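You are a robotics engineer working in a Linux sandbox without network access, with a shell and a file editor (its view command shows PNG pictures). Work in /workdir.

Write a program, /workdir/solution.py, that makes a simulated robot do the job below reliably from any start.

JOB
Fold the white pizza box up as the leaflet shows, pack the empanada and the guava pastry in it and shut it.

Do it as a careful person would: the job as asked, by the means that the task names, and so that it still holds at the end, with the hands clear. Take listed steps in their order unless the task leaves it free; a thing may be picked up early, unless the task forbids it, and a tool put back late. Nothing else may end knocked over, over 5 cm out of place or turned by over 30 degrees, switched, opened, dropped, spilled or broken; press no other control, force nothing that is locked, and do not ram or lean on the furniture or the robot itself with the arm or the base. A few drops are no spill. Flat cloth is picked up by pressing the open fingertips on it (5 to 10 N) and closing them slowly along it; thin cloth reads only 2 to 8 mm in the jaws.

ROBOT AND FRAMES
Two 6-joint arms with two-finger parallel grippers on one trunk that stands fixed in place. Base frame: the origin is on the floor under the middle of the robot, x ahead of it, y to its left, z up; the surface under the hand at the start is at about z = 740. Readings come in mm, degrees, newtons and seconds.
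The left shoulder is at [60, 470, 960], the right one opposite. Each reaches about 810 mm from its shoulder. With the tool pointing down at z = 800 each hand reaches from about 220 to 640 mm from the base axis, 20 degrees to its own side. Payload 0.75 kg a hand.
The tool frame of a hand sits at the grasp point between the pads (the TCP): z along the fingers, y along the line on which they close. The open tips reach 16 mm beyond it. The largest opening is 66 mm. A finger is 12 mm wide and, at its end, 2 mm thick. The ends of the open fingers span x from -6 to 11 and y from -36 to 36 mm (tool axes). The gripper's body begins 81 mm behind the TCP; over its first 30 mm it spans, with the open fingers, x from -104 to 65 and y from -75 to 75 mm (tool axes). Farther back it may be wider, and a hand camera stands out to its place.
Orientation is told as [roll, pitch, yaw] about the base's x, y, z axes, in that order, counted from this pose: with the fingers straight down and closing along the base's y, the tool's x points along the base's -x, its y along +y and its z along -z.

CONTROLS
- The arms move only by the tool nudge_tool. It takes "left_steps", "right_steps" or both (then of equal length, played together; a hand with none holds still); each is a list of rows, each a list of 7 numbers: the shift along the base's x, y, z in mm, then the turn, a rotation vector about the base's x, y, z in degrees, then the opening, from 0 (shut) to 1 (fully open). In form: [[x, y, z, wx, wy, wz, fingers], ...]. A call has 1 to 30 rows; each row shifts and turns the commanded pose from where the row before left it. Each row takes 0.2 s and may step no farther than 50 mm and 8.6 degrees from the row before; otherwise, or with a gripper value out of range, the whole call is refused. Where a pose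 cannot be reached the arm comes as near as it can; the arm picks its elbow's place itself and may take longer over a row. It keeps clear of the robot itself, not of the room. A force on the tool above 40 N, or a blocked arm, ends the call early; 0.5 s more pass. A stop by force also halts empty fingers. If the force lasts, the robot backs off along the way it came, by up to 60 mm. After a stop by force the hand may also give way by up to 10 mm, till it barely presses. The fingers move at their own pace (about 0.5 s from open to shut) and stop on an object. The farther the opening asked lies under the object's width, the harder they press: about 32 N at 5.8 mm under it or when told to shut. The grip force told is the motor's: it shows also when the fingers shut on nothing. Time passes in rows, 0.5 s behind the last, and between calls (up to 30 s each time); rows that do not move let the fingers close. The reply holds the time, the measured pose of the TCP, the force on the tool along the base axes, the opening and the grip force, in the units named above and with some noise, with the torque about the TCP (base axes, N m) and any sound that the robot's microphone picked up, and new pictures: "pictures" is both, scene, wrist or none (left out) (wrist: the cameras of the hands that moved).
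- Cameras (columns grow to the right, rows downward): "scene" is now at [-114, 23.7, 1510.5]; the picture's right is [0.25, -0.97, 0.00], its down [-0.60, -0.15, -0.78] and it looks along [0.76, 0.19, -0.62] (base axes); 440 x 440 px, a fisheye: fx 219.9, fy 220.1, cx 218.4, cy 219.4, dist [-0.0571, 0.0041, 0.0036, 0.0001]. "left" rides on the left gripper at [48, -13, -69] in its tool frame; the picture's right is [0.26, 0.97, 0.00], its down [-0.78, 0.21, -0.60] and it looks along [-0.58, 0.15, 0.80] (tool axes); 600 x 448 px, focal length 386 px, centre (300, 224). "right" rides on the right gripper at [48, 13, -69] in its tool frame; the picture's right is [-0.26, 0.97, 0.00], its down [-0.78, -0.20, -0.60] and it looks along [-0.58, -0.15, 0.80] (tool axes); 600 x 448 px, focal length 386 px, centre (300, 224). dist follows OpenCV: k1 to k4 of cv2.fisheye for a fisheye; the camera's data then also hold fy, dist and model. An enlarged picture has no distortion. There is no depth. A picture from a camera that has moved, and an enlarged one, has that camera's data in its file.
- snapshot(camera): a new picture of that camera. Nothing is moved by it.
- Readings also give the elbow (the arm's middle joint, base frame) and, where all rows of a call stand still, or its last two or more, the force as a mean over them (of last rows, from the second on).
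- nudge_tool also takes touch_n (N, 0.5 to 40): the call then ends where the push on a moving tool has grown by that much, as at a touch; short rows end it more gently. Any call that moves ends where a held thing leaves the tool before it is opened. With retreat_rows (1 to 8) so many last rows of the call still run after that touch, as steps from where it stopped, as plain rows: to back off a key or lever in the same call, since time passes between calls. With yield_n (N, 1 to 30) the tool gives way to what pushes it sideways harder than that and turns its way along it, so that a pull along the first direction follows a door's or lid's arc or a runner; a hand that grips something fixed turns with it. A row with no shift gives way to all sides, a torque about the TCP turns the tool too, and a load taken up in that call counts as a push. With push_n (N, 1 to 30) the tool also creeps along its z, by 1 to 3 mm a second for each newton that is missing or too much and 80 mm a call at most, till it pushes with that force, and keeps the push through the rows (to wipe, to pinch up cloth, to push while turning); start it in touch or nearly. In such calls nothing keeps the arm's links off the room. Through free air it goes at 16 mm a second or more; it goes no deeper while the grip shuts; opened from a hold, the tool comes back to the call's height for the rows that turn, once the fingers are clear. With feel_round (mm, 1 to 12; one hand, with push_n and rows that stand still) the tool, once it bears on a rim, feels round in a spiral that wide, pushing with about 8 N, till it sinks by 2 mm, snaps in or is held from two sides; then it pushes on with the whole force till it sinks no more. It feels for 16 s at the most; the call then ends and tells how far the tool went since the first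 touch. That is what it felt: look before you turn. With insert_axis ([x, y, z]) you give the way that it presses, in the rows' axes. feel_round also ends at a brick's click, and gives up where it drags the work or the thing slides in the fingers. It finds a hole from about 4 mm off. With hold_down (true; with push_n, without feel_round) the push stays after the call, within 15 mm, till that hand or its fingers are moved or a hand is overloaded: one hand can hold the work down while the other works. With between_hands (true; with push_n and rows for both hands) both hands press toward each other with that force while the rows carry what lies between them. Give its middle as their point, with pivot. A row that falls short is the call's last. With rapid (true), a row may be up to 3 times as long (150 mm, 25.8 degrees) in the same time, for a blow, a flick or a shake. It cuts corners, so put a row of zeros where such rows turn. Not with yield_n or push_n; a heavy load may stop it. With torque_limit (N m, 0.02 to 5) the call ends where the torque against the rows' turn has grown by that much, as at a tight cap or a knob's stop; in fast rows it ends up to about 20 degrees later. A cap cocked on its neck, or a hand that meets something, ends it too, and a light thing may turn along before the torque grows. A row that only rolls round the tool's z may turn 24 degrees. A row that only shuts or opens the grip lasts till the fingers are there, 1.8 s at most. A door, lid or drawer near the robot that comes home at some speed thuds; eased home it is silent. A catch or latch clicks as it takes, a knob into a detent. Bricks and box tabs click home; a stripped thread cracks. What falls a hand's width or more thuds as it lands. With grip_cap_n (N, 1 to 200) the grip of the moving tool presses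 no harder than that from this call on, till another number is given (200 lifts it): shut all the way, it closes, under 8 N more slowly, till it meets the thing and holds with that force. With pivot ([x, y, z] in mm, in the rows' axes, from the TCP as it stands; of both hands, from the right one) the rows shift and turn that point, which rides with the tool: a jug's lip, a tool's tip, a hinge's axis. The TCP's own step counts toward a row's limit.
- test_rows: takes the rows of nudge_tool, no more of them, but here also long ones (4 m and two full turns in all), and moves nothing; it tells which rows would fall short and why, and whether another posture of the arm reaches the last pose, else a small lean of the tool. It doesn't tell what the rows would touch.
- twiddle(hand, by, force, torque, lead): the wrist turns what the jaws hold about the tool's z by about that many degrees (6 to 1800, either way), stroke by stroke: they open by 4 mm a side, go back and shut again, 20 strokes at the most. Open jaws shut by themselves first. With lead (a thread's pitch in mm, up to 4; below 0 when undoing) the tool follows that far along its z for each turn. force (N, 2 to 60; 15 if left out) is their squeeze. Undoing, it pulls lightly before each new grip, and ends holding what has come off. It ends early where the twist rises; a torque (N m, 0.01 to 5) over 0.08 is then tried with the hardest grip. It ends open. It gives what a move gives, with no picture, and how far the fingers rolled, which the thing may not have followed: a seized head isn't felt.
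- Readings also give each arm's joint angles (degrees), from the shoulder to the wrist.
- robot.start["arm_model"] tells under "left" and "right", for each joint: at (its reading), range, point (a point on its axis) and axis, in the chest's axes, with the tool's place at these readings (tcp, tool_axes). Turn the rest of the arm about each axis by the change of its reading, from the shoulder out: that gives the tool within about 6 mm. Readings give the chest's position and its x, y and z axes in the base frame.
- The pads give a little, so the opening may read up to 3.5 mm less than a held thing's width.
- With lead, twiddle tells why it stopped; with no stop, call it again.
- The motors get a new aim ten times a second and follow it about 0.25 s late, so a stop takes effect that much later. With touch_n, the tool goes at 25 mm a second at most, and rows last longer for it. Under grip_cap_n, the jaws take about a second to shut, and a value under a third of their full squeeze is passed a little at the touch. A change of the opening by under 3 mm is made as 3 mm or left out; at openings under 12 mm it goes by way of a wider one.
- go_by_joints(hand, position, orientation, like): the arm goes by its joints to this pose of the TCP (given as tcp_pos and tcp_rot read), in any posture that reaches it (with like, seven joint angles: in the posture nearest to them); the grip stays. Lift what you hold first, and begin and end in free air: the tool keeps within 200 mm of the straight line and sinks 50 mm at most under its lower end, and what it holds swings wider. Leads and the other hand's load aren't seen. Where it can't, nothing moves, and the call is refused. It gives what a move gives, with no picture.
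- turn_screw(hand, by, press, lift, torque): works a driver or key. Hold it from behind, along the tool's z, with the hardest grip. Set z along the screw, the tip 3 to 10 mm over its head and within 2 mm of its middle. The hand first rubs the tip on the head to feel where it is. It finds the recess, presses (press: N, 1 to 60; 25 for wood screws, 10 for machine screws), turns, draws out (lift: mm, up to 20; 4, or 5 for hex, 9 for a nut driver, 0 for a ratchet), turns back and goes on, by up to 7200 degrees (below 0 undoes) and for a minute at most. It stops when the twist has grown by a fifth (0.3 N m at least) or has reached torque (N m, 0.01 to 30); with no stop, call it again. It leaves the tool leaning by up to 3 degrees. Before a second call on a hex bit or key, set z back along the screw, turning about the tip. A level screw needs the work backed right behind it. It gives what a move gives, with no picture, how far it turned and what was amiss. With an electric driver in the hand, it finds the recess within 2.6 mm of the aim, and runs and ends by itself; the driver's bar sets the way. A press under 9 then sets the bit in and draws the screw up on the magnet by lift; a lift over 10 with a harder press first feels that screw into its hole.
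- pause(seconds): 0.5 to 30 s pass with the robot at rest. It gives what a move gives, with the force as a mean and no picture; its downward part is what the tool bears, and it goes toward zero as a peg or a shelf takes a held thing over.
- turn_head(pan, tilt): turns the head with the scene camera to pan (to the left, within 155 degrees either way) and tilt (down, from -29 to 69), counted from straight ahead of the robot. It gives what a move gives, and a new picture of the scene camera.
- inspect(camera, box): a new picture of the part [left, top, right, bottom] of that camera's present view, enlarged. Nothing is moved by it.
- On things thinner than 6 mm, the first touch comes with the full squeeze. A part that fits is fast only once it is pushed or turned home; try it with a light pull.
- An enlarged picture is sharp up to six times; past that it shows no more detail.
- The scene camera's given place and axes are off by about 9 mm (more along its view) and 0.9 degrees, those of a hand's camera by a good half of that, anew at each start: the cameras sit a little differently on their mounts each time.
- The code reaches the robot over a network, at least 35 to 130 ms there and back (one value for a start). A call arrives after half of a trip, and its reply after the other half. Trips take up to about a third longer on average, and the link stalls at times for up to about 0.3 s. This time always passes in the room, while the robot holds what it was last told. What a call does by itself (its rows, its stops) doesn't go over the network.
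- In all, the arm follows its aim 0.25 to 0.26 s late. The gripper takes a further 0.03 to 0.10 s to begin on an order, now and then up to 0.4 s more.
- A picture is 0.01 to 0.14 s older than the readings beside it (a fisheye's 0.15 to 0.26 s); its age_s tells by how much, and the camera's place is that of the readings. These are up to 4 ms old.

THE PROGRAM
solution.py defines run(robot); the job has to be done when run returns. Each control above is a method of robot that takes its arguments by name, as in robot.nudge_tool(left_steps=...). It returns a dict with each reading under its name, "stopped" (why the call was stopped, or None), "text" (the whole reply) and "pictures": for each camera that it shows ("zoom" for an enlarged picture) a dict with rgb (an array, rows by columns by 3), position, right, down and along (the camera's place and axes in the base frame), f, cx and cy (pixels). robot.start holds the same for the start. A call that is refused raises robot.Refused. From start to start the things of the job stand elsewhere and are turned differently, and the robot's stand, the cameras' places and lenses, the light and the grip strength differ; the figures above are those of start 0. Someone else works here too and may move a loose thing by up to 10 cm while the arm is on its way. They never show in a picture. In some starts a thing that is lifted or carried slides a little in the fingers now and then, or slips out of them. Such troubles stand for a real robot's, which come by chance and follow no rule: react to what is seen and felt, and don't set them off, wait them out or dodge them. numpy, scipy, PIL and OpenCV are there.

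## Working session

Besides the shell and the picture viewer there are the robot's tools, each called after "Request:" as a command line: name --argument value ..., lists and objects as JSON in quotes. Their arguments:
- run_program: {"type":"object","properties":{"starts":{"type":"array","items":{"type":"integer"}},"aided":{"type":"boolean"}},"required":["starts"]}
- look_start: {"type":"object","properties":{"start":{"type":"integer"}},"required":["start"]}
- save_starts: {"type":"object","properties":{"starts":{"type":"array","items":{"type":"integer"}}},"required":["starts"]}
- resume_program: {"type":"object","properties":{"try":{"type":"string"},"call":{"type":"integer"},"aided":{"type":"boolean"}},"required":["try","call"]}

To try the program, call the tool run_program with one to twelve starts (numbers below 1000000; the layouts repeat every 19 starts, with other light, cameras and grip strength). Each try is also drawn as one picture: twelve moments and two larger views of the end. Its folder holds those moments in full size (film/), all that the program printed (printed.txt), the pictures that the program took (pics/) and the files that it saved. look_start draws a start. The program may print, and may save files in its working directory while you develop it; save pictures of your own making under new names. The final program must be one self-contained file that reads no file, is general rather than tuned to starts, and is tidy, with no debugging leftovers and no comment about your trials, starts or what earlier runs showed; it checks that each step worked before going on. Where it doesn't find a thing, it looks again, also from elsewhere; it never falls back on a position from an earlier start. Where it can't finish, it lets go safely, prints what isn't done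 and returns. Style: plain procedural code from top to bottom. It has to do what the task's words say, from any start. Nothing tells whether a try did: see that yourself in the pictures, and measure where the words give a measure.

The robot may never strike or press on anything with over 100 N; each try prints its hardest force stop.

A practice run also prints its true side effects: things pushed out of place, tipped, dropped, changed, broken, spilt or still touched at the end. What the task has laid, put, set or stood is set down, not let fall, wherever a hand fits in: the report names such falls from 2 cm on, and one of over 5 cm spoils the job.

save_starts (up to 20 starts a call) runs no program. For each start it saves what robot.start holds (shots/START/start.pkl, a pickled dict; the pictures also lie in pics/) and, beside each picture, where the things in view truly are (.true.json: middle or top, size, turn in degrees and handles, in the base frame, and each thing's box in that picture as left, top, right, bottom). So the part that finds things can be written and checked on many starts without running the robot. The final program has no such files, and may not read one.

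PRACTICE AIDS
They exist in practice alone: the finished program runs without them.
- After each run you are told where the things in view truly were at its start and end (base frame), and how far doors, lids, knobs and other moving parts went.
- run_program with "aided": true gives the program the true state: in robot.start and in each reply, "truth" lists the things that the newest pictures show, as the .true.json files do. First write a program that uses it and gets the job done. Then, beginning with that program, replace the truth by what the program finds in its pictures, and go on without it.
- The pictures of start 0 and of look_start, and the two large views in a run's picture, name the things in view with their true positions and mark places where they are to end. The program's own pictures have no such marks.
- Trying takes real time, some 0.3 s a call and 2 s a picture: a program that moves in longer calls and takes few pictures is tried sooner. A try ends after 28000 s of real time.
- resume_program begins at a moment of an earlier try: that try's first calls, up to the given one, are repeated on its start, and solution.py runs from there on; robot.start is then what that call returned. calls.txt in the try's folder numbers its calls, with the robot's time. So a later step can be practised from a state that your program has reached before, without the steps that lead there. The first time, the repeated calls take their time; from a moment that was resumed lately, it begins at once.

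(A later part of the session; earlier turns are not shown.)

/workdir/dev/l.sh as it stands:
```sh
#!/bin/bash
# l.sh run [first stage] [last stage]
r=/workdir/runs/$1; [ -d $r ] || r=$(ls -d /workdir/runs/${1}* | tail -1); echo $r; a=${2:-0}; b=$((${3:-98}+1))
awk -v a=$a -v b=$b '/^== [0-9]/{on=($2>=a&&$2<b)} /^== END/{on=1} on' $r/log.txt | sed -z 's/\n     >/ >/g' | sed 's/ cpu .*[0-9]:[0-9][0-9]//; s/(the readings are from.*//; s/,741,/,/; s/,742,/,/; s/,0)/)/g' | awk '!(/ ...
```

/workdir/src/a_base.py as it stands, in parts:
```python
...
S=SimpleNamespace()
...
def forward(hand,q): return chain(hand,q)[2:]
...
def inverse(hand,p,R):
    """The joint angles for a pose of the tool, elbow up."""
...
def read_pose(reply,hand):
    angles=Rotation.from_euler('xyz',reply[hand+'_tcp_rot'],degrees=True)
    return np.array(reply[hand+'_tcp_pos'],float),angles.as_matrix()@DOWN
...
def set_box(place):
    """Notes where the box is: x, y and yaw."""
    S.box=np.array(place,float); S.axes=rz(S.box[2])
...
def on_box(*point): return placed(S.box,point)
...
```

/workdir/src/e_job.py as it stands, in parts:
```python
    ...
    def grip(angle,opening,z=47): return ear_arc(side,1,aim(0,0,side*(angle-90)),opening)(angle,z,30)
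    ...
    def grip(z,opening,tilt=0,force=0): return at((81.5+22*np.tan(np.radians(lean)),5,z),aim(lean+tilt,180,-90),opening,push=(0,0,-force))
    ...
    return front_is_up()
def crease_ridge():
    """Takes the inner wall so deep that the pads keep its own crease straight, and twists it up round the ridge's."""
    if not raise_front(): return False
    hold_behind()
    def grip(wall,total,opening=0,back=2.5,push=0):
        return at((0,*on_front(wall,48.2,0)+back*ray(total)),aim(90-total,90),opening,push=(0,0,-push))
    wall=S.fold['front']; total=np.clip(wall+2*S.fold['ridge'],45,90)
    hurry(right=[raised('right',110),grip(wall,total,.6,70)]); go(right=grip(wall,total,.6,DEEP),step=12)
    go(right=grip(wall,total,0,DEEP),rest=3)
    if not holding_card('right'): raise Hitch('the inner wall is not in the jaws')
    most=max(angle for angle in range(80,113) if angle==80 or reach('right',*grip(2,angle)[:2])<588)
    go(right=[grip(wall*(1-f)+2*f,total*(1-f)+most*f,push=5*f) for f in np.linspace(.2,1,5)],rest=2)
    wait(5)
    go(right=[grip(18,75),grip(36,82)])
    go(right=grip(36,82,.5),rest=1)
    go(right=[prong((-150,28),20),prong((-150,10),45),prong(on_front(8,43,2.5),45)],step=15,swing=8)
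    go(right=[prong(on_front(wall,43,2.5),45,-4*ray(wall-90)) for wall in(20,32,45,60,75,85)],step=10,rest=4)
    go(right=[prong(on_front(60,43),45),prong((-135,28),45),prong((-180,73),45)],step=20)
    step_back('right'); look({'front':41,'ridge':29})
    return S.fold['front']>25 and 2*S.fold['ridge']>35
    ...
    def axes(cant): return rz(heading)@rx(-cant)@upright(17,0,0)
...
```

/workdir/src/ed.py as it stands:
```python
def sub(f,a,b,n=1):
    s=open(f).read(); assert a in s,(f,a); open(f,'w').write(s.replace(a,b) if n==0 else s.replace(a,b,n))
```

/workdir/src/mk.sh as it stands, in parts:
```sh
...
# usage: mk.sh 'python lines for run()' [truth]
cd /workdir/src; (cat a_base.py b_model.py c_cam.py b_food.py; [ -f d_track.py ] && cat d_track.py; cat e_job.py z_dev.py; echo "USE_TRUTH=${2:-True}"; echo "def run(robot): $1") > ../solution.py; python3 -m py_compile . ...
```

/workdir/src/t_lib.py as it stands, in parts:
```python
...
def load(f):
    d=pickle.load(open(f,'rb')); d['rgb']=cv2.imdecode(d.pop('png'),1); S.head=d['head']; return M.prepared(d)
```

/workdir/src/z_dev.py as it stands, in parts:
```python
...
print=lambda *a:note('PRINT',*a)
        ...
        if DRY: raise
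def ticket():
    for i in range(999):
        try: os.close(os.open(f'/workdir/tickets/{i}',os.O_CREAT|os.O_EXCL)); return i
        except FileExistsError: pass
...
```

```bash
cd /workdir; for d in runs/119_*; do echo -n "$(basename $d) $(grep DEEP $d/log.txt) "; W=200 dev/l.sh $(basename $d) 8 8 | grep -E "seen|crease_ridge:(8|11|13) " | sed -E 's/crease_ridge//; s/   seen \[[^]]*\]//; s/(LS|RS|LBE|RBE|LFE|RFE)=[0-9()]+ ?//g' | tr '\n' '|'; echo; grep -E "HITCH|RETRY|holder|FAILED|CRASH|passed its" $d/log.txt | cut -c1-150; done | cut -c1-270
```

```text
119_start168 DEEP 5 126 :8 r 0,-128,30 e 0,2,-2 F 8,14,-4 w2/21 > WT=5 IW=4|127 :11 r 0,-136,3 e 0,-2,-3 F -8,-18,9 w2/21 > FW=-0 WT=90 IW=6|129 :13 r 1,-128,28 e 1,-3,-4 F -8,-17,4 w2/21 > FW=32 WT=51 IW=0| FW=41 WT=28 |
     holder 38 scoop:6 r 29 -11,-8,25 push -16
     holder 40 scoop:10 r 28 -12,-6,25 push -16
     holder 41 fold_wall:8 r 26 -11,-5,23 push -16
     holder 56 touch_down:2 r 28 -2,-4,28 push -20
     holder 57 touch_down:5 r 28 -1,-4,28 push -20
     holder 59 scoop:6 r 27 3,-6,26 push -20
     holder 60 scoop:8 r 28 4,-6,27 push -20
     holder 61 scoop:10 r 27 4,-6,26 push -20
     holder 62 fold_wall:8 r 29 4,-6,28 push -20
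     holder 155 creep:4 l 30 -12,13,24 push -10
     holder 156 creep:4 l 27 -11,11,23 push -10
     holder 157 creep:4 l 27 -10,11,23 push -10
     holder 158 creep:4 l 28 -9,11,24 push -10
119_start173 DEEP -3 122 :8 r 1,-126,25 e 1,-1,-1 F -6,-9,7 w2/33 > FW=32 WT=10 IW=3|123 :11 r -0,-137,4 e -0,-3,-2 F -9,-17,8 w2/32 > FW=3 WT=86 IW=8 box=(343,154,-5) > WT=89 IW=5|125 :13 r 0,-128,28 e 0,-2,-4 F -6,-11,-1 w2/33 > FW=34 WT=47 IW=1| FW=43 WT=25 |
     holder 29 touch_down:2 r 28 -7,-11,24 push -15
     holder 30 touch_down:5 r 27 -6,-10,24 push -15
     holder 151 creep:4 l 28 -12,9,24 push -11
     holder 152 creep:4 l 33 -14,10,28 push -11
     holder 154 creep:4 l 25 -8,8,22 push -11
119_start174 DEEP -4 115 :8 r -1,-120,27 e -1,2,-0 F 1,9,-2 w2/33 > FW=40 WT=4|116 :11 r -3,-137,1 e -3,-3,-5 F -11,-21,8 w2/33 > FW=-0 WT=97 box=(350,144,-4)|118 :13 r -2,-128,29 e -2,-2,-4 F -8,-17,4 w2/33 > FW=34 WT=49| FW=44 WT=27 |
     holder 23 touch_down:2 r 28 -4,-8,27 push -18
     holder 24 touch_down:5 r 27 -4,-8,25 push -18
     holder 26 scoop:6 r 27 -8,-3,26 push -18
     holder 28 scoop:10 r 27 -9,-3,25 push -18
     holder 29 fold_wall:8 r 26 -8,-2,24 push -18
     holder 45 touch_down:2 r 26 -3,-5,26 push -18
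     holder 46 touch_down:5 r 26 -2,-5,25 push -18
     holder 49 scoop:6 r 25 7,-2,24 push -18
     holder 50 scoop:8 r 26 7,-5,25 push -18
     holder 145 creep:4 l 25 -8,12,21 push -12
119_start175 DEEP 5 121 :8 r -1,-128,34 e -1,0,-0 F -5,-9,8 w2/24 > FW=40|122 :11 r 1,-134,6 e 1,0,0 F -6,-15,9 w2/25 > FW=-0 WT=83 IW=11|124 :13 r 0,-128,30 e 0,-2,-3 F -6,-15,3 w2/25 > FW=30 WT=50 IW=2| FW=48 WT=21 RW=4|
     holder 29 touch_down:2 r 26 -4,-7,25 push -17
     holder 30 touch_down:5 r 26 -3,-7,24 push -17
     holder 32 scoop:6 r 29 -11,-5,26 push -17
     holder 33 scoop:8 r 26 -9,-2,24 push -17
     holder 34 scoop:10 r 28 -9,-5,26 push -17
     holder 35 fold_wall:8 r 27 -9,-4,25 push -17
     holder 51 touch_down:2 r 25 -4,-5,24 push -17
     holder 55 scoop:8 r 25 5,-5,24 push -17
     holder 151 creep:4 l 32 -14,11,27 push -14
     holder 152 creep:4 l 31 -13,11,25 push -14
119_start176 DEEP -6 122 :8 r -0,-121,26 e -0,1,2 F -5,-9,9 w3/33 > WT=6|124 :11 l -1,39,3 e -1,-3,0 F 1,-4,15 w0/0 > FW=0 WT=89 box=(348,148,-4)|125 :11 r -3,-134,4 e -3,-0,-2 F -8,-14,6 w2/33 > WT=93|125 :11 r -3,-134,4 e -3,-0,-2 F -8,-14,6 w2/33|127 :13 r -3,-127,30
     holder 28 touch_down:2 r 28 1,-3,28 push -20
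     holder 29 touch_down:5 r 27 1,-0,27 push -20
     holder 31 scoop:6 r 33 -11,-8,29 push -20
     holder 32 scoop:8 r 29 -10,-5,27 push -20
     holder 33 scoop:10 r 32 -12,-6,29 push -20
     holder 34 fold_wall:8 r 31 -10,-6,28 push -20
     holder 37 fold_wall:15 r 30 -2,-3,29 push -20
   text: stopped in row 11 (left hand): the force on the tool passed its limit at 40 N (the readings are from after the stop); the commanded pose is n
119_start177 DEEP -2 127 :8 r 1,-124,28 e 1,2,1 F -3,-1,2 w2/33 > WT=8|128 :11 r -1,-134,3 e -1,1,-2 F -9,-14,7 w2/34 > FW=0 WT=90 IW=4 box=(344,157,-3)|130 :13 r -2,-127,29 e -2,-1,-4 F -8,-15,0 w2/33 > FW=32 WT=50 IW=1| FW=44 WT=27 |
     holder 35 touch_down:2 r 27 -2,-6,26 push -18
     holder 38 scoop:6 r 27 -11,-3,25 push -18
     holder 39 scoop:8 r 28 -11,-6,25 push -18
     holder 40 scoop:10 r 31 -13,-7,28 push -18
     holder 41 fold_wall:8 r 30 -12,-6,26 push -18
     holder 44 fold_wall:15 r 26 -3,-4,26 push -18
     holder 56 touch_down:2 r 29 -2,-2,28 push -20
     holder 57 touch_down:5 r 28 -0,-2,28 push -20
     holder 58 touch_down:5 r 27 -1,-2,27 push -20
     holder 60 scoop:6 r 28 8,-2,27 push -20
     holder 61 scoop:8 r 29 6,-4,28 push -20
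     holder 62 scoop:10 r 29 6,-4,28 push -20
     holder 63 fold_wall:8 r 30 6,-4,30 push -20
     holder 66 fold_wall:15 r 26 2,0,26 push -20
119_start178 DEEP -6 146 :8 r 0,-118,27 e 0,4,3 F 7,15,-9 w2/33 > FW=41 WT=4|147 :11 r -5,-127,26 e 0,0,0 F 4,9,6 w6/32 > FW=38 WT=56 box=(342,159,-8)|HITCH crease its ridge :11 stopped in row 12 (right hand): the force on the tool passed its limit at 40 N | FW=36 WT=14
     holder 28 touch_down:2 r 26 2,4,25 push -20
     holder 31 scoop:6 r 30 -9,-5,28 push -20
     holder 32 scoop:8 r 28 -8,-3,27 push -20
     holder 33 scoop:10 r 31 -10,-4,29 push -20
     holder 34 fold_wall:8 r 30 -8,-3,29 push -20
     holder 37 fold_wall:15 r 26 -2,-2,26 push -20
     holder 57 fold_wall:8 r 25 5,-7,24 push -15
RETRY fold the near side wall
     holder 69 touch_down:2 r 34 -9,-18,27 push -17
     holder 70 touch_down:5 r 34 -8,-17,28 push -17
     holder 71 touch_down:5 r 31 -7,-14,27 push -17
     holder 73 scoop:6 r 26 5,-9,24 push -17
     holder 76 fold_wall:8 r 25 6,-6,24 push -17
   text: stopped in row 12 (right hand): the force on the tool passed its limit at 40 N (the readings are from after the stop); the commanded pose is 
HITCH crease its ridge crease_ridge:11 stopped in row 12 (right hand): the force on the tool passed its limit at 40 N (the readings are from after the
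RETRY crease its ridge
     holder 193 creep:4 l 26 -14,9,20 push -10
119_start179 DEEP -2 124 :8 r -1,-125,25 e -1,0,-2 F -2,-5,0 w2/32 > FW=35 WT=10|125 :11 r -3,-136,2 e -3,-2,-4 F -10,-20,8 w2/33 > FW=1 WT=92 IW=4 box=(339,151,-4)|127 :13 r -2,-128,28 e -2,-2,-4 F -10,-17,1 w2/33 > FW=34 WT=48 IW=1| FW=43 WT=26 |
     holder 29 touch_down:2 r 26 -3,-7,24 push -16
     holder 30 touch_down:5 r 25 -3,-6,25 push -16
     holder 32 scoop:6 r 25 -7,-2,24 push -16
     holder 34 scoop:10 r 27 -8,-3,25 push -16
     holder 35 fold_wall:8 r 25 -8,-1,24 push -16
     holder 51 touch_down:2 r 27 -6,-7,26 push -17
     holder 52 touch_down:5 r 26 -4,-7,25 push -17
     holder 53 touch_down:5 r 26 -5,-6,24 push -17
     holder 61 fold_wall:15 r 27 -3,-5,26 push -17
119_start180 DEEP 0 119 :8 r -0,-123,30 e -0,2,-1 F 7,13,-5 w2/33 > FW=38 WT=5|120 :11 r -0,-135,3 e -0,-1,-3 F -8,-20,9 w2/33 > FW=2 WT=91 IW=5 box=(343,148,-4)|122 :13 r 0,-126,28 e 0,-1,-4 F -6,-14,1 w2/32 > FW=34 WT=47 IW=1| FW=43 WT=25 |
     holder 28 touch_down:2 r 27 -2,-5,26 push -20
     holder 29 touch_down:5 r 25 -1,-4,25 push -20
     holder 31 scoop:6 r 27 -6,-1,26 push -20
     holder 32 scoop:8 r 25 -6,1,24 push -20
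     holder 33 scoop:10 r 28 -7,-1,27 push -20
     holder 34 fold_wall:8 r 27 -7,-1,26 push -20
     holder 37 fold_wall:15 r 26 -2,-2,26 push -20
     holder 49 touch_down:2 r 28 -2,-3,28 push -20
     holder 50 touch_down:5 r 28 -1,-3,28 push -20
     holder 51 touch_down:5 r 26 -2,-2,26 push -20
     holder 53 scoop:6 r 27 2,-8,26 push -20
     holder 54 scoop:8 r 26 3,-7,25 push -20
     holder 55 scoop:10 r 26 4,-6,25 push -20
     holder 56 fold_wall:8 r 27 4,-6,26 push -20
     holder 59 fold_wall:15 r 28 -2,-6,27 push -20
     holder 147 creep:4 l 31 -9,13,26 push -14
     holder 149 creep:4 l 27 -10,8,23 push -14
     holder 150 creep:4 l 26 -9,7,23 push -14
     holder 151 creep:4 l 27 -9,8,24 push -14
119_start181 DEEP 0 122 :8 r -1,-125,29 e -1,0,-0 F -6,-5,5 w2/33 > WT=6|123 :11 r -0,-134,6 e -0,0,1 F -5,-12,6 w2/33 > FW=5 WT=84 IW=4 box=(352,153,-4)|125 :13 r -1,-127,29 e -1,-1,-4 F -6,-11,-0 w2/33 > FW=33 WT=47 IW=2| FW=43 WT=25 |
     holder 28 touch_down:2 r 27 1,-2,27 push -20
     holder 29 touch_down:5 r 26 1,-1,26 push -20
     holder 31 scoop:6 r 32 -11,-7,29 push -20
     holder 32 scoop:8 r 28 -11,-5,26 push -20
     holder 33 scoop:10 r 31 -12,-7,28 push -20
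     holder 34 fold_wall:8 r 31 -10,-6,29 push -20
     holder 37 fold_wall:15 r 28 -2,-3,28 push -20
     holder 49 touch_down:2 r 26 3,2,26 push -20
     holder 52 scoop:6 r 28 11,1,25 push -20
     holder 53 scoop:8 r 27 10,-0,26 push -20
     holder 54 scoop:10 r 27 10,1,24 push -20
     holder 55 fold_wall:8 r 27 10,0,26 push -20
119_start182 DEEP -3 120 :8 r -1,-122,26 e -1,3,1 F 1,6,-9 w2/33 > WT=9|121 :11 r -3,-135,1 e -3,-1,-4 F -10,-18,8 w2/33 > FW=-0 WT=94 box=(348,152,-2)|123 :13 r -2,-127,27 e -2,-1,-5 F -10,-16,2 w2/33 > FW=32 WT=50| FW=43 WT=26 |
     holder 28 touch_down:2 r 29 -4,-7,28 push -20
     holder 29 touch_down:5 r 27 -2,-5,26 push -20
     holder 31 scoop:6 r 28 -7,0,27 push -20
     holder 32 scoop:8 r 26 -7,1,25 push -20
     holder 33 scoop:10 r 27 -6,-1,27 push -20
     holder 34 fold_wall:8 r 27 -7,0,26 push -20
     holder 37 fold_wall:15 r 26 -0,-1,26 push -20
     holder 49 touch_down:2 r 29 -3,-4,28 push -20
     holder 50 touch_down:5 r 28 -3,-5,28 push -20
     holder 52 scoop:6 r 25 7,-2,24 push -20
     holder 53 scoop:8 r 28 4,-4,27 push -20
     holder 54 scoop:10 r 28 6,-3,27 push -20
     holder 55 fold_wall:8 r 27 5,-3,26 push -20
     holder 58 fold_wall:15 r 26 -0,-1,26 push -20
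     holder 149 creep:4 l 31 -11,14,25 push -12
     holder 150 creep:4 l 29 -10,13,24 push -12
119_start183 DEEP -4 121 :8 r 1,-123,25 e 1,1,-1 F 0,2,0 w2/33 > WT=8|122 :11 r -2,-137,1 e -2,-3,-5 F -10,-21,9 w2/33 > FW=-0 WT=98 box=(344,147,-5)|124 :13 r -1,-129,27 e -1,-4,-5 F -7,-16,0 w2/33 > FW=33 WT=49| FW=42 WT=28 |
     holder 28 touch_down:2 r 30 -5,-10,28 push -20
     holder 29 touch_down:5 r 29 -5,-9,27 push -20
     holder 31 scoop:6 r 27 -4,3,26 push -20
     holder 32 scoop:8 r 25 -5,3,24 push -20
     holder 33 scoop:10 r 28 -6,1,27 push -20
     holder 34 fold_wall:8 r 26 -6,2,26 push -20
     holder 37 fold_wall:15 r 27 -3,-3,26 push -20
     holder 54 scoop:8 r 25 5,-7,24 push -16
     holder 151 creep:4 l 26 -11,10,21 push -8
```

```bash
cd /workdir; grep -n -B3 -A2 "emp=" runs/119_start182/log.txt | cut -c1-170 | tail -30; W=150 dev/l.sh 119_start178 2 2 | head -50
```

```text
1-DEEP -3
2-== 0 get the blank ready call 0 t 0.00 cpu 0.35 10:29:49
3:     > box=(260,144,741,-3,0) emp=(298,-145,755,-84,0) pas=(398,-146,755,-94,0)
4-6 slide:9 l 29,118,3 e -1,3,-0 F -3,4,10 w0/26
5-6 slide:9 r 44,-115,0 e -1,-3,-3 F -4,-8,14 w0/26
--
280-   score 0.27
281-   look look_again:2 err [0.1 0.7 0.1]
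282-139 curl_front:9 r -0,-141,62 e -0,-1,-0 F -4,-7,4 w50/0
283:     > emp=(325,-148,755,-88,0)
284-140 creep:4 r -2,-129,60 e -2,-1,-1 F -4,-7,3 w50/0
285:     > emp=(328,-148,755,-88,0)
286-141 creep:4 r 0,-100,69 e -1,1,-3 F -6,-9,2 w50/0
287-     > FW=57 WT=58
/workdir/runs/119_start178
== 2 fold the near side wall call 39 t 84.10
41 slide:9 l -2,117,3 e -2,2,-0 F 1,-1,10 w0/26
41 slide:9 r 1,-113,2 e 1,-1,-1 F -0,-3,14 w0/26 > box=(335,157,0)
42 drag:9 l -3,117,3 e -1,-0,-0 F -10,0,8 w0/26
42 drag:9 r 1,-111,2 e 0,2,0 F -9,-17,12 w0/26 > box=(405,198,-8)
43 drag:12 l 2,120,2 e -2,-0,-1 F -12,1,10 w0/26
43 drag:12 r 4,-108,1 e -0,3,-0 F -11,-18,13 w0/26 > box=(410,200,-8)
44 drag:13 l -2,119,3 e 0,2,1 F 10,-2,-2 w0/26
44 drag:13 r 3,-110,2 e 2,4,0 F 10,20,0 w0/26 > box=(408,199,-8)
45 slide:11 l -118,279,184 e 1,-0,2 F 10,-0,-2 w0/26
45 slide:11 r 22,-574,155 e -0,1,1 F 8,5,-2 w0/26
   look slide:11 err [-1.8 -1.2  0.3] LBE=5(0) RBE=2(-4)
47 pin:4 r 4,-48,2 e -1,-0,-0 F -11,-22,30 w0/25
48 pin:5 r 4,-48,2 e -1,0,-0 F -0,1,24 w0/26 > box=(408,201,-8)
   look look_again:2 err [-1.9 -1.3  0.1] RBE=2(-4)
50 touch_down:2 l -137,15,22 e 1,3,2 F 2,-1,4 w66/0
51 touch_down:5 l -138,13,0 e -0,1,-0 F 2,-0,4 w66/0
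52 touch_down:5 l -138,13,-0 e -0,1,1 F -2,2,16 w66/0
53 scoop:4 l -125,14,1 e -2,2,1 F -23,7,6 w66/1
53 scoop:4 r 4,-50,3 e 0,0,0 F 7,-1,22 w0/26
54 scoop:6 l -101,10,31 e 15,-2,9 F -1,-0,-7 w66/0 > box=(412,200,-10)
55 scoop:8 l -134,9,1 e 1,-3,1 F -2,1,12 w66/0
56 scoop:10 l -123,11,1 e -5,-1,1 F -23,7,14 w66/0
57 fold_wall:8 l -98,11,36 e 6,-1,6 F -1,-0,-7 w66/0
     holder 57 fold_wall:8 r 25 5,-7,24 push -15
58 fold_wall:13 l -44,13,19 e 1,1,-2 F -6,3,4 w33/0
58 fold_wall:13 r 7,-50,3 e 2,-0,0 F 4,6,22 w0/26
60 fold_wall:15 l -113,11,69 e -1,-1,-1 F 6,-5,-5 w33/0
61 fold_wall:16 l -64,225,179 e -1,-3,4 F 2,-0,-7 w33/0
61 fold_wall:16 r -3,-581,155 e 1,0,1 F 8,5,-2 w0/26 > box=(410,194,-11)
   seen [405.1 198.8 -10. ] LS=5 RS=81 RFE=-4
   look fold_wall:18 err [-2.  -1.7 -0. ] RBE=2(-4)
   seen [405.2 199.1 -10. ] LS=5 RS=82
   look fold_wall:18 err [-1.8 -1.4  0. ] LS=5(0) RBE=2(-4)
RETRY fold the near side wall
   seen [405.3 199.  -10. ] LFE=4 RS=82
   look dev_run:10 err [-1.7 -1.5  0. ] RBE=3(-4)
66 pin:4 r 4,-48,3 e -1,0,-0 F 1,2,28 w0/25
67 pin:5 r 4,-48,3 e -1,0,-0 F -10,-20,27 w0/26
   look look_again:2 err [-1.7 -0.9  0.1] RBE=3(-4)
69 touch_down:2 l -137,10,21 e 1,-2,1 F 2,-1,4 w66/0
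     holder 69 touch_down:2 r 34 -9,-18,27 push -17
70 touch_down:5 l -140,12,0 e -2,-0,-0 F 2,-2,5 w66/0
     holder 70 touch_down:5 r 34 -8,-17,28 push -17
71 touch_down:5 l -140,12,-0 e -2,-0,1 F -1,-1,15 w66/0
     holder 71 touch_down:5 r 31 -7,-14,27 push -17
72 scoop:4 l -124,14,1 e -1,2,1 F -23,7,4 w66/0
72 scoop:4 r 5,-49,3 e 1,0,-0 F 5,-6,24 w0/26 > box=(414,195,-12)
73 scoop:6 l -105,13,30 e 10,1,8 F 1,-1,-5 w66/0
```

```bash
cd /workdir; cat > /tmp/y.py <<'E'
import pickle,glob,numpy as np,os
os.chdir('/tmp')
src=open('/workdir/src/a_base.py').read()
exec(src)
f=sorted(glob.glob('/workdir/runs/119_start173/st_*.pkl'),key=os.path.getmtime)[-2]; d=pickle.load(open(f,'rb'))
off=d['arm']['right']['offset']; print(f,off,d['bias'])
for pos,rot in(([364.9,6.1,795.3],[48.4,3.2,-9.6]),([346.4,11.7,767.7],[-4,6.4,-6.8])):
    p,R=read_pose({'right_tcp_pos':pos,'right_tcp_rot':rot},'right'); p,R=forward('right',inverse('right',p,R)+off)
    set_box(np.array([349,155,-4])+d['bias']); print(S.axes.T@(p+R@[3.4,0,16]-on_box(0,0,0)), S.axes.T@R[:,2])
E
python3 /tmp/y.py; W=150 dev/l.sh 119_start173 7 8 | head -40
```

```text
/workdir/runs/119_start173/st_131.pkl [ 1.92007205  0.88919155 -0.34297619 -6.79599125 -1.33644176  1.36796274] [ 5.96124527 -5.6075901  -0.14989254]
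[  -0.19477588 -129.98556809   29.3277021 ] [ 0.00493646  0.70604774 -0.70814703]
[   3.45830459 -138.94405869    3.91469161] [-0.00130621 -0.10776204 -0.99417586]
/workdir/runs/119_start173
== 7 raise the front wall call 102 t 230.20
103 raise_front:3 r -0,-519,155 e 0,-2,1 F 8,3,-2 w0/25 > box=(341,149,-2)
105 raise_front:5 l 77,8,56 e -7,3,-6 F -11,8,2 w33/0
105 raise_front:5 r 0,-204,25 e 0,-2,0 F -5,-5,2 w66/0
   look look_again:2 err [ 0.2  0.6 -0. ]
107 raise_front:6 l 80,6,19 e -4,1,-3 F -7,5,3 w33/0
107 raise_front:6 r 1,-203,5 e 1,-1,-2 F 1,1,4 w66/0
108 raise_front:7 l 82,5,19 e -2,0,-3 F -5,2,-0 w2/33
109 raise_front:9 l 81,6,41 e -3,1,-5 F -9,6,-2 w2/33 > RS=73 box=(340,150,754,-2,6)
110 raise_front:10 r 1,-170,5 e 1,-2,-2 F -5,-8,5 w66/0 > FW=2 box=(342,153,755,-3,6)
111 raise_front:11 l 84,11,19 e 0,6,-3 F -6,7,14 w2/33
111 raise_front:11 r 2,-139,26 e 2,-4,-4 F -6,-10,3 w66/0 > RS=84 FW=22 WT=9 IW=7 box=(345,156,-4)
112 raise_front:12 r 1,-92,45 e 1,-1,0 F -5,-11,3 w66/0 > LS=85 LFE=87 RFE=87 FW=73 WT=2 IW=1
113 raise_front:13 r 0,-217,112 e 0,-2,2 F 6,7,-5 w66/0 > LFE=83 RFE=83 FW=35
114 raise_front:14 l 80,9,20 e -3,4,-4 F -1,1,-6 w33/0
115 raise_front:15 l -45,300,175 e -1,1,-0 F 9,-1,-1 w33/0
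115 raise_front:15 r 3,-548,156 e -0,-1,2 F 7,3,-2 w66/0
   seen [351.2 151.   -3.8] FW=33 LS=84 LBE=58 LFE=83 RS=86 RBE=56 RFE=85
   look raise_front:15 err [ 0.5  0.7 -0.1]
== 8 crease its ridge call 116 t 255.30
117 pin:4 l -2,44,1 e -2,2,-2 F 4,3,25 w0/26
118 pin:5 l -2,43,1 e -2,1,-2 F 1,3,18 w0/26
   look look_again:2 err [ 0.5  0.8 -0. ]
120 crease_ridge:7 r 1,-180,76 e 1,-3,-1 F -4,-6,4 w40/0
121 crease_ridge:7 r 0,-127,25 e 0,-3,-1 F -4,-8,4 w40/0
122 crease_ridge:8 r 1,-126,25 e 1,-1,-1 F -6,-9,7 w2/33 > FW=32 WT=10 IW=3
123 crease_ridge:11 r -0,-137,4 e -0,-3,-2 F -9,-17,8 w2/32 > FW=3 WT=86 IW=8 box=(343,154,-5) > WT=89 IW=5
125 crease_ridge:13 r 0,-128,28 e 0,-2,-4 F -6,-11,-1 w2/33 > FW=34 WT=47 IW=1
126 crease_ridge:14 r 1,-129,29 e 1,-3,-3 F -0,-1,-1 w33/0 > FW=22
127 crease_ridge:15 r -0,-132,4 e -0,-3,-1 F -5,-8,5 w66/0
128 crease_ridge:16 r 2,-92,48 e 2,0,3 F -6,-11,5 w66/0 > RS=82 LFE=89 RFE=88 FW=84
129 crease_ridge:17 r 2,-181,75 e 2,-1,2 F 6,8,-6 w66/0 > LFE=83 RFE=83 FW=41
130 crease_ridge:18 r 11,-554,156 e -1,1,2 F 7,4,-2 w66/0
   seen [349.3 149.2  -4.8] FW=43 WT=25 LS=83 LBE=58 LFE=83 RS=83 RBE=56 RFE=85
   look crease_ridge:18 err [ 0.4  1.  -0. ]
== END call 164 t 335.90 10:42:04
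```

```bash
cd /workdir/src; cat > /tmp/x.py <<'E'
from ed import sub
sub('e_job.py',"grip(wall,total,.6,DEEP)","grip(wall,total,.6,back=0)")
sub('e_job.py',"grip(wall,total,0,DEEP)","grip(wall,total,back=0)")
s=open('z_dev.py').read(); open('z_dev.py','w').write(s[:s.index('def ticket')])
E
PYTHONPATH=.:$PYTHONPATH python3 /tmp/x.py; rm -rf /workdir/tickets; grep -n DEEP *.py; python3 final.py /workdir/solution.py; cp /workdir/solution.py /workdir/bak/clean_1050.py; cp -r /workdir/src /workdir/bak/src_1050; diff /workdir/bak/clean_run116.py /workdir/solution.py
```

```text
1892 lines; []
1365,1366c1365,1366
<     go(right=grip(wall, total, 0.6), step=12)
<     go(right=grip(wall, total), rest=3)
---
>     go(right=grip(wall, total, 0.6, back=0), step=12)
>     go(right=grip(wall, total, back=0), rest=3)
1439c1439,1440
<     go(left=raised('left', 14), least=2)
---
>     holding = S.arm['left'].goal
>     go(left=raised('left', 14), least=2, loose=True)
1448a1450,1452
>     if not S.clicked:
>         go(left=holding, right=clamp(-83, 16, 0, 0.8), step=6, rest=2, loose=True)
>         step_back('right')
```

Request:
run_program --starts '[184,185,186,187,188,189,190,191,192,193,194,195]'

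```text
start 184: the program ran to its end; ended at 697 s after 311 calls; force stops 0; side effects: none; picture: runs/120_start184/film.png
truly, at the start (base frame, mm): white pizza box middle [297.0, 134.0, 741.0], turned 18.0 degrees; empanada middle [475.0, -210.0, 755.0], turned -72.0 degrees; white pizza box inside top [297.0, 136.0, 743.0], turned 18.0 degrees; guava pastry middle [573.0, -189.0, 755.0], turned -82.0 degrees; white pizza box inner wall middle [348.0, -23.0, 741.0], turned to 0.0 degrees (shut 90.0, open 0.0); white pizza box wall top middle [340.0, 2.0, 741.0], turned to -0.0 degrees (shut 90.0, open 0.0); white pizza box right side middle [398.0, 166.0, 741.0], turned to 0.0 degrees (shut 90.0, open 0.0); white pizza box back wall middle [263.0, 239.0, 741.0], turned to -0.0 degrees (shut 90.0, open 0.0); white pizza box front wall middle [331.0, 29.0, 741.0], turned to -0.0 degrees (shut 90.0, open 0.0); white pizza box left front ear middle [231.0, -5.0, 741.0], turned to -0.0 degrees (shut 90.0, open 0.0); white pizza box left side middle [197.0, 102.0, 741.0], turned to 0.0 degrees (shut 90.0, open 0.0); white pizza box right back ear middle [364.0, 271.0, 741.0], turned to 0.0 degrees (shut 90.0, open 0.0); white pizza box right front ear middle [432.0, 59.0, 741.0], turned to -0.0 degrees (shut 90.0, open 0.0); small baking sheet middle [524.0, -199.0, 744.0], turned -78.0 degrees; white pizza box lid middle [231.0, 340.0, 741.0], turned to -0.0 degrees (shut 90.0, open 0.0); white pizza box right lid wing middle [321.0, 372.0, 741.0], turned to 0.0 degrees (shut 90.0, open 0.0)
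truly, at the end (base frame, mm): white pizza box middle [324.0, 76.0, 741.0], turned -1.0 degrees; empanada middle [294.0, 81.0, 754.0], turned -91.0 degrees; white pizza box inside top [324.0, 77.0, 743.0], turned -1.0 degrees; guava pastry middle [355.0, 81.0, 754.0], turned -92.0 degrees; white pizza box back wall middle [326.0, 163.0, 766.0], turned to 87.4 degrees (shut 90.0, open 0.0); white pizza box left back ear middle [272.0, 160.0, 766.0], turned to 89.4 degrees (shut 90.0, open 0.0); white pizza box right back ear middle [381.0, 158.0, 766.0], turned to 89.4 degrees (shut 90.0, open 0.0); small baking sheet middle [532.0, -196.0, 744.0], turned -78.0 degrees; white pizza box lid middle [324.0, 83.0, 789.0], turned to 92.9 degrees (shut 90.0, open 0.0); white pizza box left lid wing middle [247.0, 82.0, 770.0], turned to 89.0 degrees (shut 90.0, open 0.0); white pizza box right lid wing middle [402.0, 78.0, 770.0], turned to 87.8 degrees (shut 90.0, open 0.0); white pizza box left side middle [242.0, 78.0, 766.0], turned to 89.5 degrees (shut 90.0, open 0.0); white pizza box right side middle [406.0, 74.0, 766.0], turned to 89.5 degrees (shut 90.0, open 0.0); white pizza box wall top middle [322.0, -8.0, 790.0], turned to 80.3 degrees (shut 90.0, open 0.0); sauce lid middle [430.0, 702.0, 754.0], turned -90.0 degrees; white pizza box front wall middle [322.0, -11.0, 766.0], turned to 89.5 degrees (shut 90.0, open 0.0)
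truly, parts that move: white pizza box inner wall turns from 90 (shut) to 0 (open) degrees: 0 at the start, 0 to 109.7 on the way, 98.7 at the end; white pizza box wall top turns from 90 (shut) to 0 (open) degrees: -0 at the start, -0 to 97.7 on the way, 80.3 at the end; white pizza box right side turns from 90 (shut) to 0 (open) degrees: 0 at the start, 0 to 142.6 on the way, 89.5 at the end; white pizza box back wall turns from 90 (shut) to 0 (open) degrees: -0 at the start, -0.3 to 90.6 on the way, 87.4 at the end; white pizza box front wall turns from 90 (shut) to 0 (open) degrees: -0 at the start, -0.1 to 90.5 on the way, 89.5 at the end; white pizza box left front ear turns from 90 (shut) to 0 (open) degrees: -0 at the start, -27.9 to 146.4 on the way, 89.7 at the end; white pizza box left side turns from 90 (shut) to 0 (open) degrees: 0 at the start, 0 to 146.8 on the way, 89.5 at the end; white pizza box right back ear turns from 90 (shut) to 0 (open) degrees: 0 at the start, -17.9 to 152.5 on the way, 89.4 at the end
The box is folded, packed and shut.

start 185: the program ran to its end; ended at 626 s after 293 calls; force stops 0; side effects: none; picture: runs/120_start185/film.png
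truly, at the start (base frame, mm): white pizza box middle [499.0, 170.0, 741.0], turned -13.0 degrees; empanada middle [415.0, -122.0, 755.0], turned -108.0 degrees; white pizza box inside top [500.0, 172.0, 743.0], turned -13.0 degrees; guava pastry middle [506.0, -162.0, 755.0], turned -118.0 degrees; white pizza box left side middle [397.0, 194.0, 741.0], turned to 0.0 degrees (shut 90.0, open 0.0); white pizza box left back ear middle [422.0, 301.0, 741.0], turned to 0.0 degrees (shut 90.0, open 0.0); white pizza box left front ear middle [371.0, 85.0, 741.0], turned to -0.0 degrees (shut 90.0, open 0.0); white pizza box back wall middle [525.0, 278.0, 741.0], turned to -0.0 degrees (shut 90.0, open 0.0); white pizza box front wall middle [474.0, 62.0, 741.0], turned to -0.0 degrees (shut 90.0, open 0.0); small baking sheet middle [460.0, -142.0, 744.0], turned -114.0 degrees; white pizza box left lid wing middle [457.0, 405.0, 741.0], turned to 0.0 degrees (shut 90.0, open 0.0); white pizza box wall top middle [468.0, 35.0, 741.0], turned to -0.0 degrees (shut 90.0, open 0.0); white pizza box inner wall middle [461.0, 9.0, 741.0], turned to 0.0 degrees (shut 90.0, open 0.0); white pizza box lid middle [549.0, 380.0, 741.0], turned to 0.0 degrees (shut 90.0, open 0.0); white pizza box right side middle [602.0, 146.0, 741.0], turned to 0.0 degrees (shut 90.0, open 0.0); white pizza box right back ear middle [627.0, 253.0, 741.0], turned to 0.0 degrees (shut 90.0, open 0.0)
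truly, at the end (base frame, mm): white pizza box middle [325.0, 83.0, 741.0], turned -1.0 degrees; empanada middle [291.0, 81.0, 754.0], turned -92.0 degrees; white pizza box inside top [325.0, 85.0, 743.0], turned -1.0 degrees; guava pastry middle [355.0, 79.0, 754.0], turned -90.0 degrees; white pizza box back wall middle [326.0, 170.0, 766.0], turned to 88.9 degrees (shut 90.0, open 0.0); white pizza box right back ear middle [381.0, 166.0, 766.0], turned to 90.5 degrees (shut 90.0, open 0.0); white pizza box left back ear middle [271.0, 167.0, 766.0], turned to 89.5 degrees (shut 90.0, open 0.0); small baking sheet middle [462.0, -154.0, 744.0], turned -107.0 degrees; white pizza box lid middle [325.0, 89.0, 787.0], turned to 92.7 degrees (shut 90.0, open 0.0); white pizza box right lid wing middle [403.0, 86.0, 769.0], turned to 87.8 degrees (shut 90.0, open 0.0); white pizza box left lid wing middle [248.0, 87.0, 769.0], turned to 88.5 degrees (shut 90.0, open 0.0); white pizza box right side middle [407.0, 82.0, 766.0], turned to 89.5 degrees (shut 90.0, open 0.0); white pizza box left side middle [243.0, 84.0, 766.0], turned to 89.5 degrees (shut 90.0, open 0.0); white pizza box wall top middle [324.0, 0.0, 790.0], turned to 81.4 degrees (shut 90.0, open 0.0); white pizza box front wall middle [324.0, -4.0, 766.0], turned to 89.5 degrees (shut 90.0, open 0.0); white pizza box right front ear middle [377.0, -1.0, 766.0], turned to 89.6 degrees (shut 90.0, open 0.0)
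truly, parts that move: white pizza box left side turns from 90 (shut) to 0 (open) degrees: 0 at the start, 0 to 151.4 on the way, 89.5 at the end; white pizza box left back ear turns from 90 (shut) to 0 (open) degrees: 0 at the start, -46.8 to 148.9 on the way, 89.5 at the end; white pizza box left front ear turns from 90 (shut) to 0 (open) degrees: -0 at the start, -46.8 to 145 on the way, 89.6 at the end; white pizza box back wall turns from 90 (shut) to 0 (open) degrees: -0 at the start, -0.3 to 90.6 on the way, 88.9 at the end; white pizza box front wall turns from 90 (shut) to 0 (open) degrees: -0 at the start, -0.2 to 90.8 on the way, 89.5 at the end; white pizza box left lid wing turns from 90 (shut) to 0 (open) degrees: 0 at the start, 0 to 149.9 on the way, 88.5 at the end; white pizza box wall top turns from 90 (shut) to 0 (open) degrees: -0 at the start, -0.7 to 98.4 on the way, 81.4 at the end; white pizza box inner wall turns from 90 (shut) to 0 (open) degrees: 0 at the start, 0 to 110.5 on the way, 97.7 at the end
The box is folded, packed and shut.

start 186: the program ran to its end; ended at 630 s after 298 calls; force stops 0; side effects: none; picture: runs/120_start186/film.png
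truly, at the start (base frame, mm): white pizza box middle [330.0, 35.0, 741.0], turned 24.0 degrees; empanada middle [485.0, -207.0, 755.0], turned -171.0 degrees; white pizza box inside top [330.0, 37.0, 743.0], turned 24.0 degrees; guava pastry middle [491.0, -307.0, 755.0], turned 179.0 degrees; white pizza box inner wall middle [396.0, -116.0, 741.0], turned to -0.0 degrees (shut 90.0, open 0.0); white pizza box wall top middle [385.0, -91.0, 741.0], turned to -0.0 degrees (shut 90.0, open 0.0); white pizza box left front ear middle [278.0, -110.0, 741.0], turned to -0.0 degrees (shut 90.0, open 0.0); small baking sheet middle [488.0, -257.0, 744.0], turned -177.0 degrees; white pizza box back wall middle [286.0, 137.0, 741.0], turned to -0.0 degrees (shut 90.0, open 0.0); white pizza box front wall middle [375.0, -66.0, 741.0], turned to -0.0 degrees (shut 90.0, open 0.0); white pizza box left side middle [233.0, -7.0, 741.0], turned to 0.0 degrees (shut 90.0, open 0.0); white pizza box right back ear middle [383.0, 179.0, 741.0], turned to 0.0 degrees (shut 90.0, open 0.0); white pizza box right side middle [427.0, 78.0, 741.0], turned to -0.0 degrees (shut 90.0, open 0.0); white pizza box lid middle [244.0, 234.0, 741.0], turned to -0.0 degrees (shut 90.0, open 0.0); white pizza box right front ear middle [472.0, -26.0, 741.0], turned to -0.0 degrees (shut 90.0, open 0.0); white pizza box right lid wing middle [330.0, 275.0, 741.0], turned to 0.0 degrees (shut 90.0, open 0.0)
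truly, at the end (base frame, mm): white pizza box middle [326.0, 75.0, 741.0], turned -1.0 degrees; empanada middle [295.0, 69.0, 754.0], turned -92.0 degrees; white pizza box inside top [326.0, 76.0, 743.0], turned -1.0 degrees; guava pastry middle [358.0, 68.0, 754.0], turned -91.0 degrees; small baking sheet middle [489.0, -256.0, 744.0], turned -177.0 degrees; white pizza box back wall middle [327.0, 162.0, 766.0], turned to 87.4 degrees (shut 90.0, open 0.0); white pizza box right back ear middle [381.0, 158.0, 766.0], turned to 89.5 degrees (shut 90.0, open 0.0); white pizza box left back ear middle [272.0, 159.0, 766.0], turned to 89.4 degrees (shut 90.0, open 0.0); white pizza box lid middle [326.0, 82.0, 788.0], turned to 93.8 degrees (shut 90.0, open 0.0); white pizza box right lid wing middle [403.0, 78.0, 769.0], turned to 88.6 degrees (shut 90.0, open 0.0); sauce lid middle [480.0, 652.0, 754.0], turned -90.0 degrees; white pizza box left lid wing middle [248.0, 80.0, 769.0], turned to 88.8 degrees (shut 90.0, open 0.0); white pizza box right side middle [407.0, 74.0, 766.0], turned to 89.6 degrees (shut 90.0, open 0.0); white pizza box left side middle [244.0, 75.0, 766.0], turned to 89.6 degrees (shut 90.0, open 0.0); carrier lid middle [305.0, 710.0, 748.0], turned -90.0 degrees; white pizza box wall top middle [325.0, -9.0, 790.0], turned to 81.0 degrees (shut 90.0, open 0.0)
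truly, parts that move: white pizza box inner wall turns from 90 (shut) to 0 (open) degrees: -0 at the start, -0 to 110.4 on the way, 98.1 at the end; white pizza box wall top turns from 90 (shut) to 0 (open) degrees: -0 at the start, -0 to 97.1 on the way, 81 at the end; white pizza box left front ear turns from 90 (shut) to 0 (open) degrees: -0 at the start, -27.9 to 141.7 on the way, 89.6 at the end; white pizza box back wall turns from 90 (shut) to 0 (open) degrees: -0 at the start, -0.4 to 90.5 on the way, 87.4 at the end; white pizza box front wall turns from 90 (shut) to 0 (open) degrees: -0 at the start, -0.2 to 90.4 on the way, 89.5 at the end; white pizza box left side turns from 90 (shut) to 0 (open) degrees: 0 at the start, 0 to 146.7 on the way, 89.6 at the end; white pizza box right back ear turns from 90 (shut) to 0 (open) degrees: 0 at the start, -16.5 to 153.9 on the way, 89.5 at the end; white pizza box right side turns from 90 (shut) to 0 (open) degrees: -0 at the start, -0 to 142.1 on the way, 89.6 at the end
The box is folded, packed and shut.

start 187: the program ran to its end; ended at 633 s after 296 calls; force stops 0; side effects: none; picture: runs/120_start187/film.png
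truly, at the start (base frame, mm): white pizza box middle [435.0, 168.0, 741.0], turned -38.0 degrees; empanada middle [387.0, -218.0, 755.0], turned 7.0 degrees; white pizza box inside top [436.0, 170.0, 743.0], turned -38.0 degrees; guava pastry middle [385.0, -118.0, 755.0], turned -3.0 degrees; small baking sheet middle [386.0, -168.0, 744.0], turned 1.0 degrees; white pizza box left front ear middle [283.0, 145.0, 741.0], turned to -0.0 degrees (shut 90.0, open 0.0); white pizza box front wall middle [367.0, 81.0, 741.0], turned to -0.0 degrees (shut 90.0, open 0.0); white pizza box wall top middle [350.0, 60.0, 741.0], turned to -0.0 degrees (shut 90.0, open 0.0); white pizza box left side middle [352.0, 234.0, 741.0], turned to 0.0 degrees (shut 90.0, open 0.0); white pizza box inner wall middle [333.0, 38.0, 741.0], turned to 0.0 degrees (shut 90.0, open 0.0); white pizza box right front ear middle [449.0, 15.0, 741.0], turned to -0.0 degrees (shut 90.0, open 0.0); white pizza box right side middle [518.0, 103.0, 741.0], turned to 0.0 degrees (shut 90.0, open 0.0); white pizza box left back ear middle [420.0, 320.0, 741.0], turned to 0.0 degrees (shut 90.0, open 0.0); white pizza box back wall middle [504.0, 255.0, 741.0], turned to -0.0 degrees (shut 90.0, open 0.0); white pizza box right back ear middle [586.0, 190.0, 741.0], turned to 0.0 degrees (shut 90.0, open 0.0); white pizza box left lid wing middle [496.0, 400.0, 741.0], turned to 0.0 degrees (shut 90.0, open 0.0)
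truly, at the end (base frame, mm): white pizza box middle [339.0, 73.0, 741.0], turned 0.0 degrees; white pizza box inside top [339.0, 75.0, 743.0], turned 0.0 degrees; guava pastry middle [307.0, 69.0, 754.0], turned 90.0 degrees; small baking sheet middle [388.0, -166.0, 744.0], turned 2.0 degrees; white pizza box back wall middle [340.0, 161.0, 766.0], turned to 87.4 degrees (shut 90.0, open 0.0); white pizza box right back ear middle [395.0, 156.0, 766.0], turned to 89.7 degrees (shut 90.0, open 0.0); white pizza box left back ear middle [285.0, 157.0, 766.0], turned to 89.8 degrees (shut 90.0, open 0.0); white pizza box lid middle [339.0, 80.0, 789.0], turned to 92.7 degrees (shut 90.0, open 0.0); white pizza box left lid wing middle [262.0, 78.0, 771.0], turned to 87.8 degrees (shut 90.0, open 0.0); white pizza box right lid wing middle [417.0, 76.0, 771.0], turned to 87.8 degrees (shut 90.0, open 0.0); white pizza box left side middle [258.0, 74.0, 766.0], turned to 89.6 degrees (shut 90.0, open 0.0); white pizza box right side middle [421.0, 72.0, 766.0], turned to 89.6 degrees (shut 90.0, open 0.0); white pizza box wall top middle [339.0, -11.0, 790.0], turned to 81.0 degrees (shut 90.0, open 0.0); white pizza box front wall middle [339.0, -14.0, 766.0], turned to 89.5 degrees (shut 90.0, open 0.0); white pizza box left front ear middle [286.0, -10.0, 766.0], turned to 89.6 degrees (shut 90.0, open 0.0); white pizza box inner wall middle [339.0, -7.0, 767.0], turned to 98.1 degrees (shut 90.0, open 0.0)
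truly, parts that move: white pizza box left front ear turns from 90 (shut) to 0 (open) degrees: -0 at the start, -27.5 to 145.9 on the way, 89.6 at the end; white pizza box front wall turns from 90 (shut) to 0 (open) degrees: -0 at the start, -0.1 to 90.5 on the way, 89.5 at the end; white pizza box wall top turns from 90 (shut) to 0 (open) degrees: -0 at the start, -0 to 97.5 on the way, 81 at the end; white pizza box left side turns from 90 (shut) to 0 (open) degrees: 0 at the start, 0 to 146 on the way, 89.6 at the end; white pizza box inner wall turns from 90 (shut) to 0 (open) degrees: 0 at the start, 0 to 106.6 on the way, 98.1 at the end; white pizza box right front ear turns from 90 (shut) to 0 (open) degrees: -0 at the start, -9.7 to 141.8 on the way, 89.6 at the end; white pizza box right side turns from 90 (shut) to 0 (open) degrees: 0 at the start, 0 to 139.2 on the way, 89.6 at the end; white pizza box left back ear turns from 90 (shut) to 0 (open) degrees: 0 at the start, -27.5 to 151.8 on the way, 89.8 at the end
The box is folded, packed and shut.

start 188: the program ran to its end; ended at 690 s after 311 calls; force stops 1, the hardest at 40 N; side effects: none; picture: runs/120_start188/film.png
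truly, at the start (base frame, mm): white pizza box middle [393.0, 127.0, 741.0], turned -15.0 degrees; empanada middle [453.0, -205.0, 755.0], turned 84.0 degrees; white pizza box inside top [393.0, 129.0, 743.0], turned -15.0 degrees; guava pastry middle [356.0, -184.0, 755.0], turned 74.0 degrees; white pizza box right side middle [495.0, 101.0, 741.0], turned to 0.0 degrees (shut 90.0, open 0.0); white pizza box front wall middle [365.0, 20.0, 741.0], turned to -0.0 degrees (shut 90.0, open 0.0); small baking sheet middle [404.0, -195.0, 744.0], turned 78.0 degrees; white pizza box left side middle [290.0, 154.0, 741.0], turned to 0.0 degrees (shut 90.0, open 0.0); white pizza box back wall middle [421.0, 235.0, 741.0], turned to -0.0 degrees (shut 90.0, open 0.0); white pizza box wall top middle [358.0, -6.0, 741.0], turned to -0.0 degrees (shut 90.0, open 0.0); white pizza box right front ear middle [466.0, -8.0, 741.0], turned to -0.0 degrees (shut 90.0, open 0.0); white pizza box right back ear middle [523.0, 207.0, 741.0], turned to 0.0 degrees (shut 90.0, open 0.0); white pizza box left front ear middle [262.0, 45.0, 741.0], turned to -0.0 degrees (shut 90.0, open 0.0); white pizza box left back ear middle [318.0, 261.0, 741.0], turned to 0.0 degrees (shut 90.0, open 0.0); white pizza box inner wall middle [351.0, -32.0, 741.0], turned to 0.0 degrees (shut 90.0, open 0.0); pizza box leaflet middle [673.0, 181.0, 873.0], turned -92.0 degrees
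truly, at the end (base frame, mm): white pizza box middle [331.0, 67.0, 741.0], turned 0.0 degrees; empanada middle [361.0, 68.0, 754.0], turned 90.0 degrees; white pizza box inside top [331.0, 69.0, 743.0], turned 0.0 degrees; guava pastry middle [300.0, 66.0, 754.0], turned 91.0 degrees; small baking sheet middle [416.0, -195.0, 744.0], turned 78.0 degrees; white pizza box back wall middle [330.0, 154.0, 766.0], turned to 89.2 degrees (shut 90.0, open 0.0); white pizza box right back ear middle [385.0, 151.0, 766.0], turned to 89.5 degrees (shut 90.0, open 0.0); white pizza box left back ear middle [276.0, 150.0, 766.0], turned to 89.5 degrees (shut 90.0, open 0.0); white pizza box lid middle [331.0, 73.0, 786.0], turned to 93.0 degrees (shut 90.0, open 0.0); white pizza box right lid wing middle [409.0, 71.0, 768.0], turned to 88.2 degrees (shut 90.0, open 0.0); white pizza box right side middle [413.0, 68.0, 766.0], turned to 89.5 degrees (shut 90.0, open 0.0); white pizza box left lid wing middle [253.0, 70.0, 768.0], turned to 87.8 degrees (shut 90.0, open 0.0); white pizza box left side middle [249.0, 66.0, 766.0], turned to 89.5 degrees (shut 90.0, open 0.0); sauce lid middle [380.0, 702.0, 754.0], turned -90.0 degrees; white pizza box wall top middle [332.0, -17.0, 790.0], turned to 80.7 degrees (shut 90.0, open 0.0); white pizza box front wall middle [332.0, -20.0, 766.0], turned to 89.5 degrees (shut 90.0, open 0.0)
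truly, parts that move: white pizza box right side turns from 90 (shut) to 0 (open) degrees: 0 at the start, 0 to 139.5 on the way, 89.5 at the end; white pizza box front wall turns from 90 (shut) to 0 (open) degrees: -0 at the start, -0.2 to 90.4 on the way, 89.5 at the end; white pizza box left side turns from 90 (shut) to 0 (open) degrees: 0 at the start, 0 to 145.6 on the way, 89.5 at the end; white pizza box back wall turns from 90 (shut) to 0 (open) degrees: -0 at the start, -0.7 to 90.6 on the way, 89.2 at the end; white pizza box wall top turns from 90 (shut) to 0 (open) degrees: -0 at the start, -0 to 97.9 on the way, 80.7 at the end; white pizza box right front ear turns from 90 (shut) to 0 (open) degrees: -0 at the start, -10.3 to 142 on the way, 89.6 at the end; white pizza box right back ear turns from 90 (shut) to 0 (open) degrees: 0 at the start, -10.3 to 153.6 on the way, 89.5 at the end; white pizza box left front ear turns from 90 (shut) to 0 (open) degrees: -0 at the start, -26.4 to 143.1 on the way, 89.6 at the end
The box is folded, packed and shut.

start 189: the program ran to its end; ended at 614 s after 289 calls; force stops 0; side effects: none; picture: runs/120_start189/film.png
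truly, at the start (base frame, mm): white pizza box middle [351.0, 103.0, 741.0], turned -34.0 degrees; empanada middle [499.0, -194.0, 755.0], turned -105.0 degrees; white pizza box inside top [352.0, 105.0, 743.0], turned -34.0 degrees; guava pastry middle [592.0, -230.0, 755.0], turned -115.0 degrees; white pizza box right front ear middle [377.0, -49.0, 741.0], turned to -0.0 degrees (shut 90.0, open 0.0); white pizza box inner wall middle [260.0, -34.0, 741.0], turned to 0.0 degrees (shut 90.0, open 0.0); white pizza box wall top middle [275.0, -12.0, 741.0], turned to -0.0 degrees (shut 90.0, open 0.0); white pizza box front wall middle [290.0, 11.0, 741.0], turned to -0.0 degrees (shut 90.0, open 0.0); white pizza box left side middle [263.0, 162.0, 741.0], turned to 0.0 degrees (shut 90.0, open 0.0); white pizza box back wall middle [413.0, 195.0, 741.0], turned to -0.0 degrees (shut 90.0, open 0.0); white pizza box right side middle [439.0, 45.0, 741.0], turned to 0.0 degrees (shut 90.0, open 0.0); white pizza box left back ear middle [324.0, 253.0, 741.0], turned to 0.0 degrees (shut 90.0, open 0.0); small baking sheet middle [546.0, -212.0, 744.0], turned -111.0 degrees; white pizza box right back ear middle [500.0, 137.0, 741.0], turned to 0.0 degrees (shut 90.0, open 0.0); white pizza box lid middle [471.0, 283.0, 741.0], turned to 0.0 degrees (shut 90.0, open 0.0); white pizza box left lid wing middle [393.0, 339.0, 741.0], turned to 0.0 degrees (shut 90.0, open 0.0)
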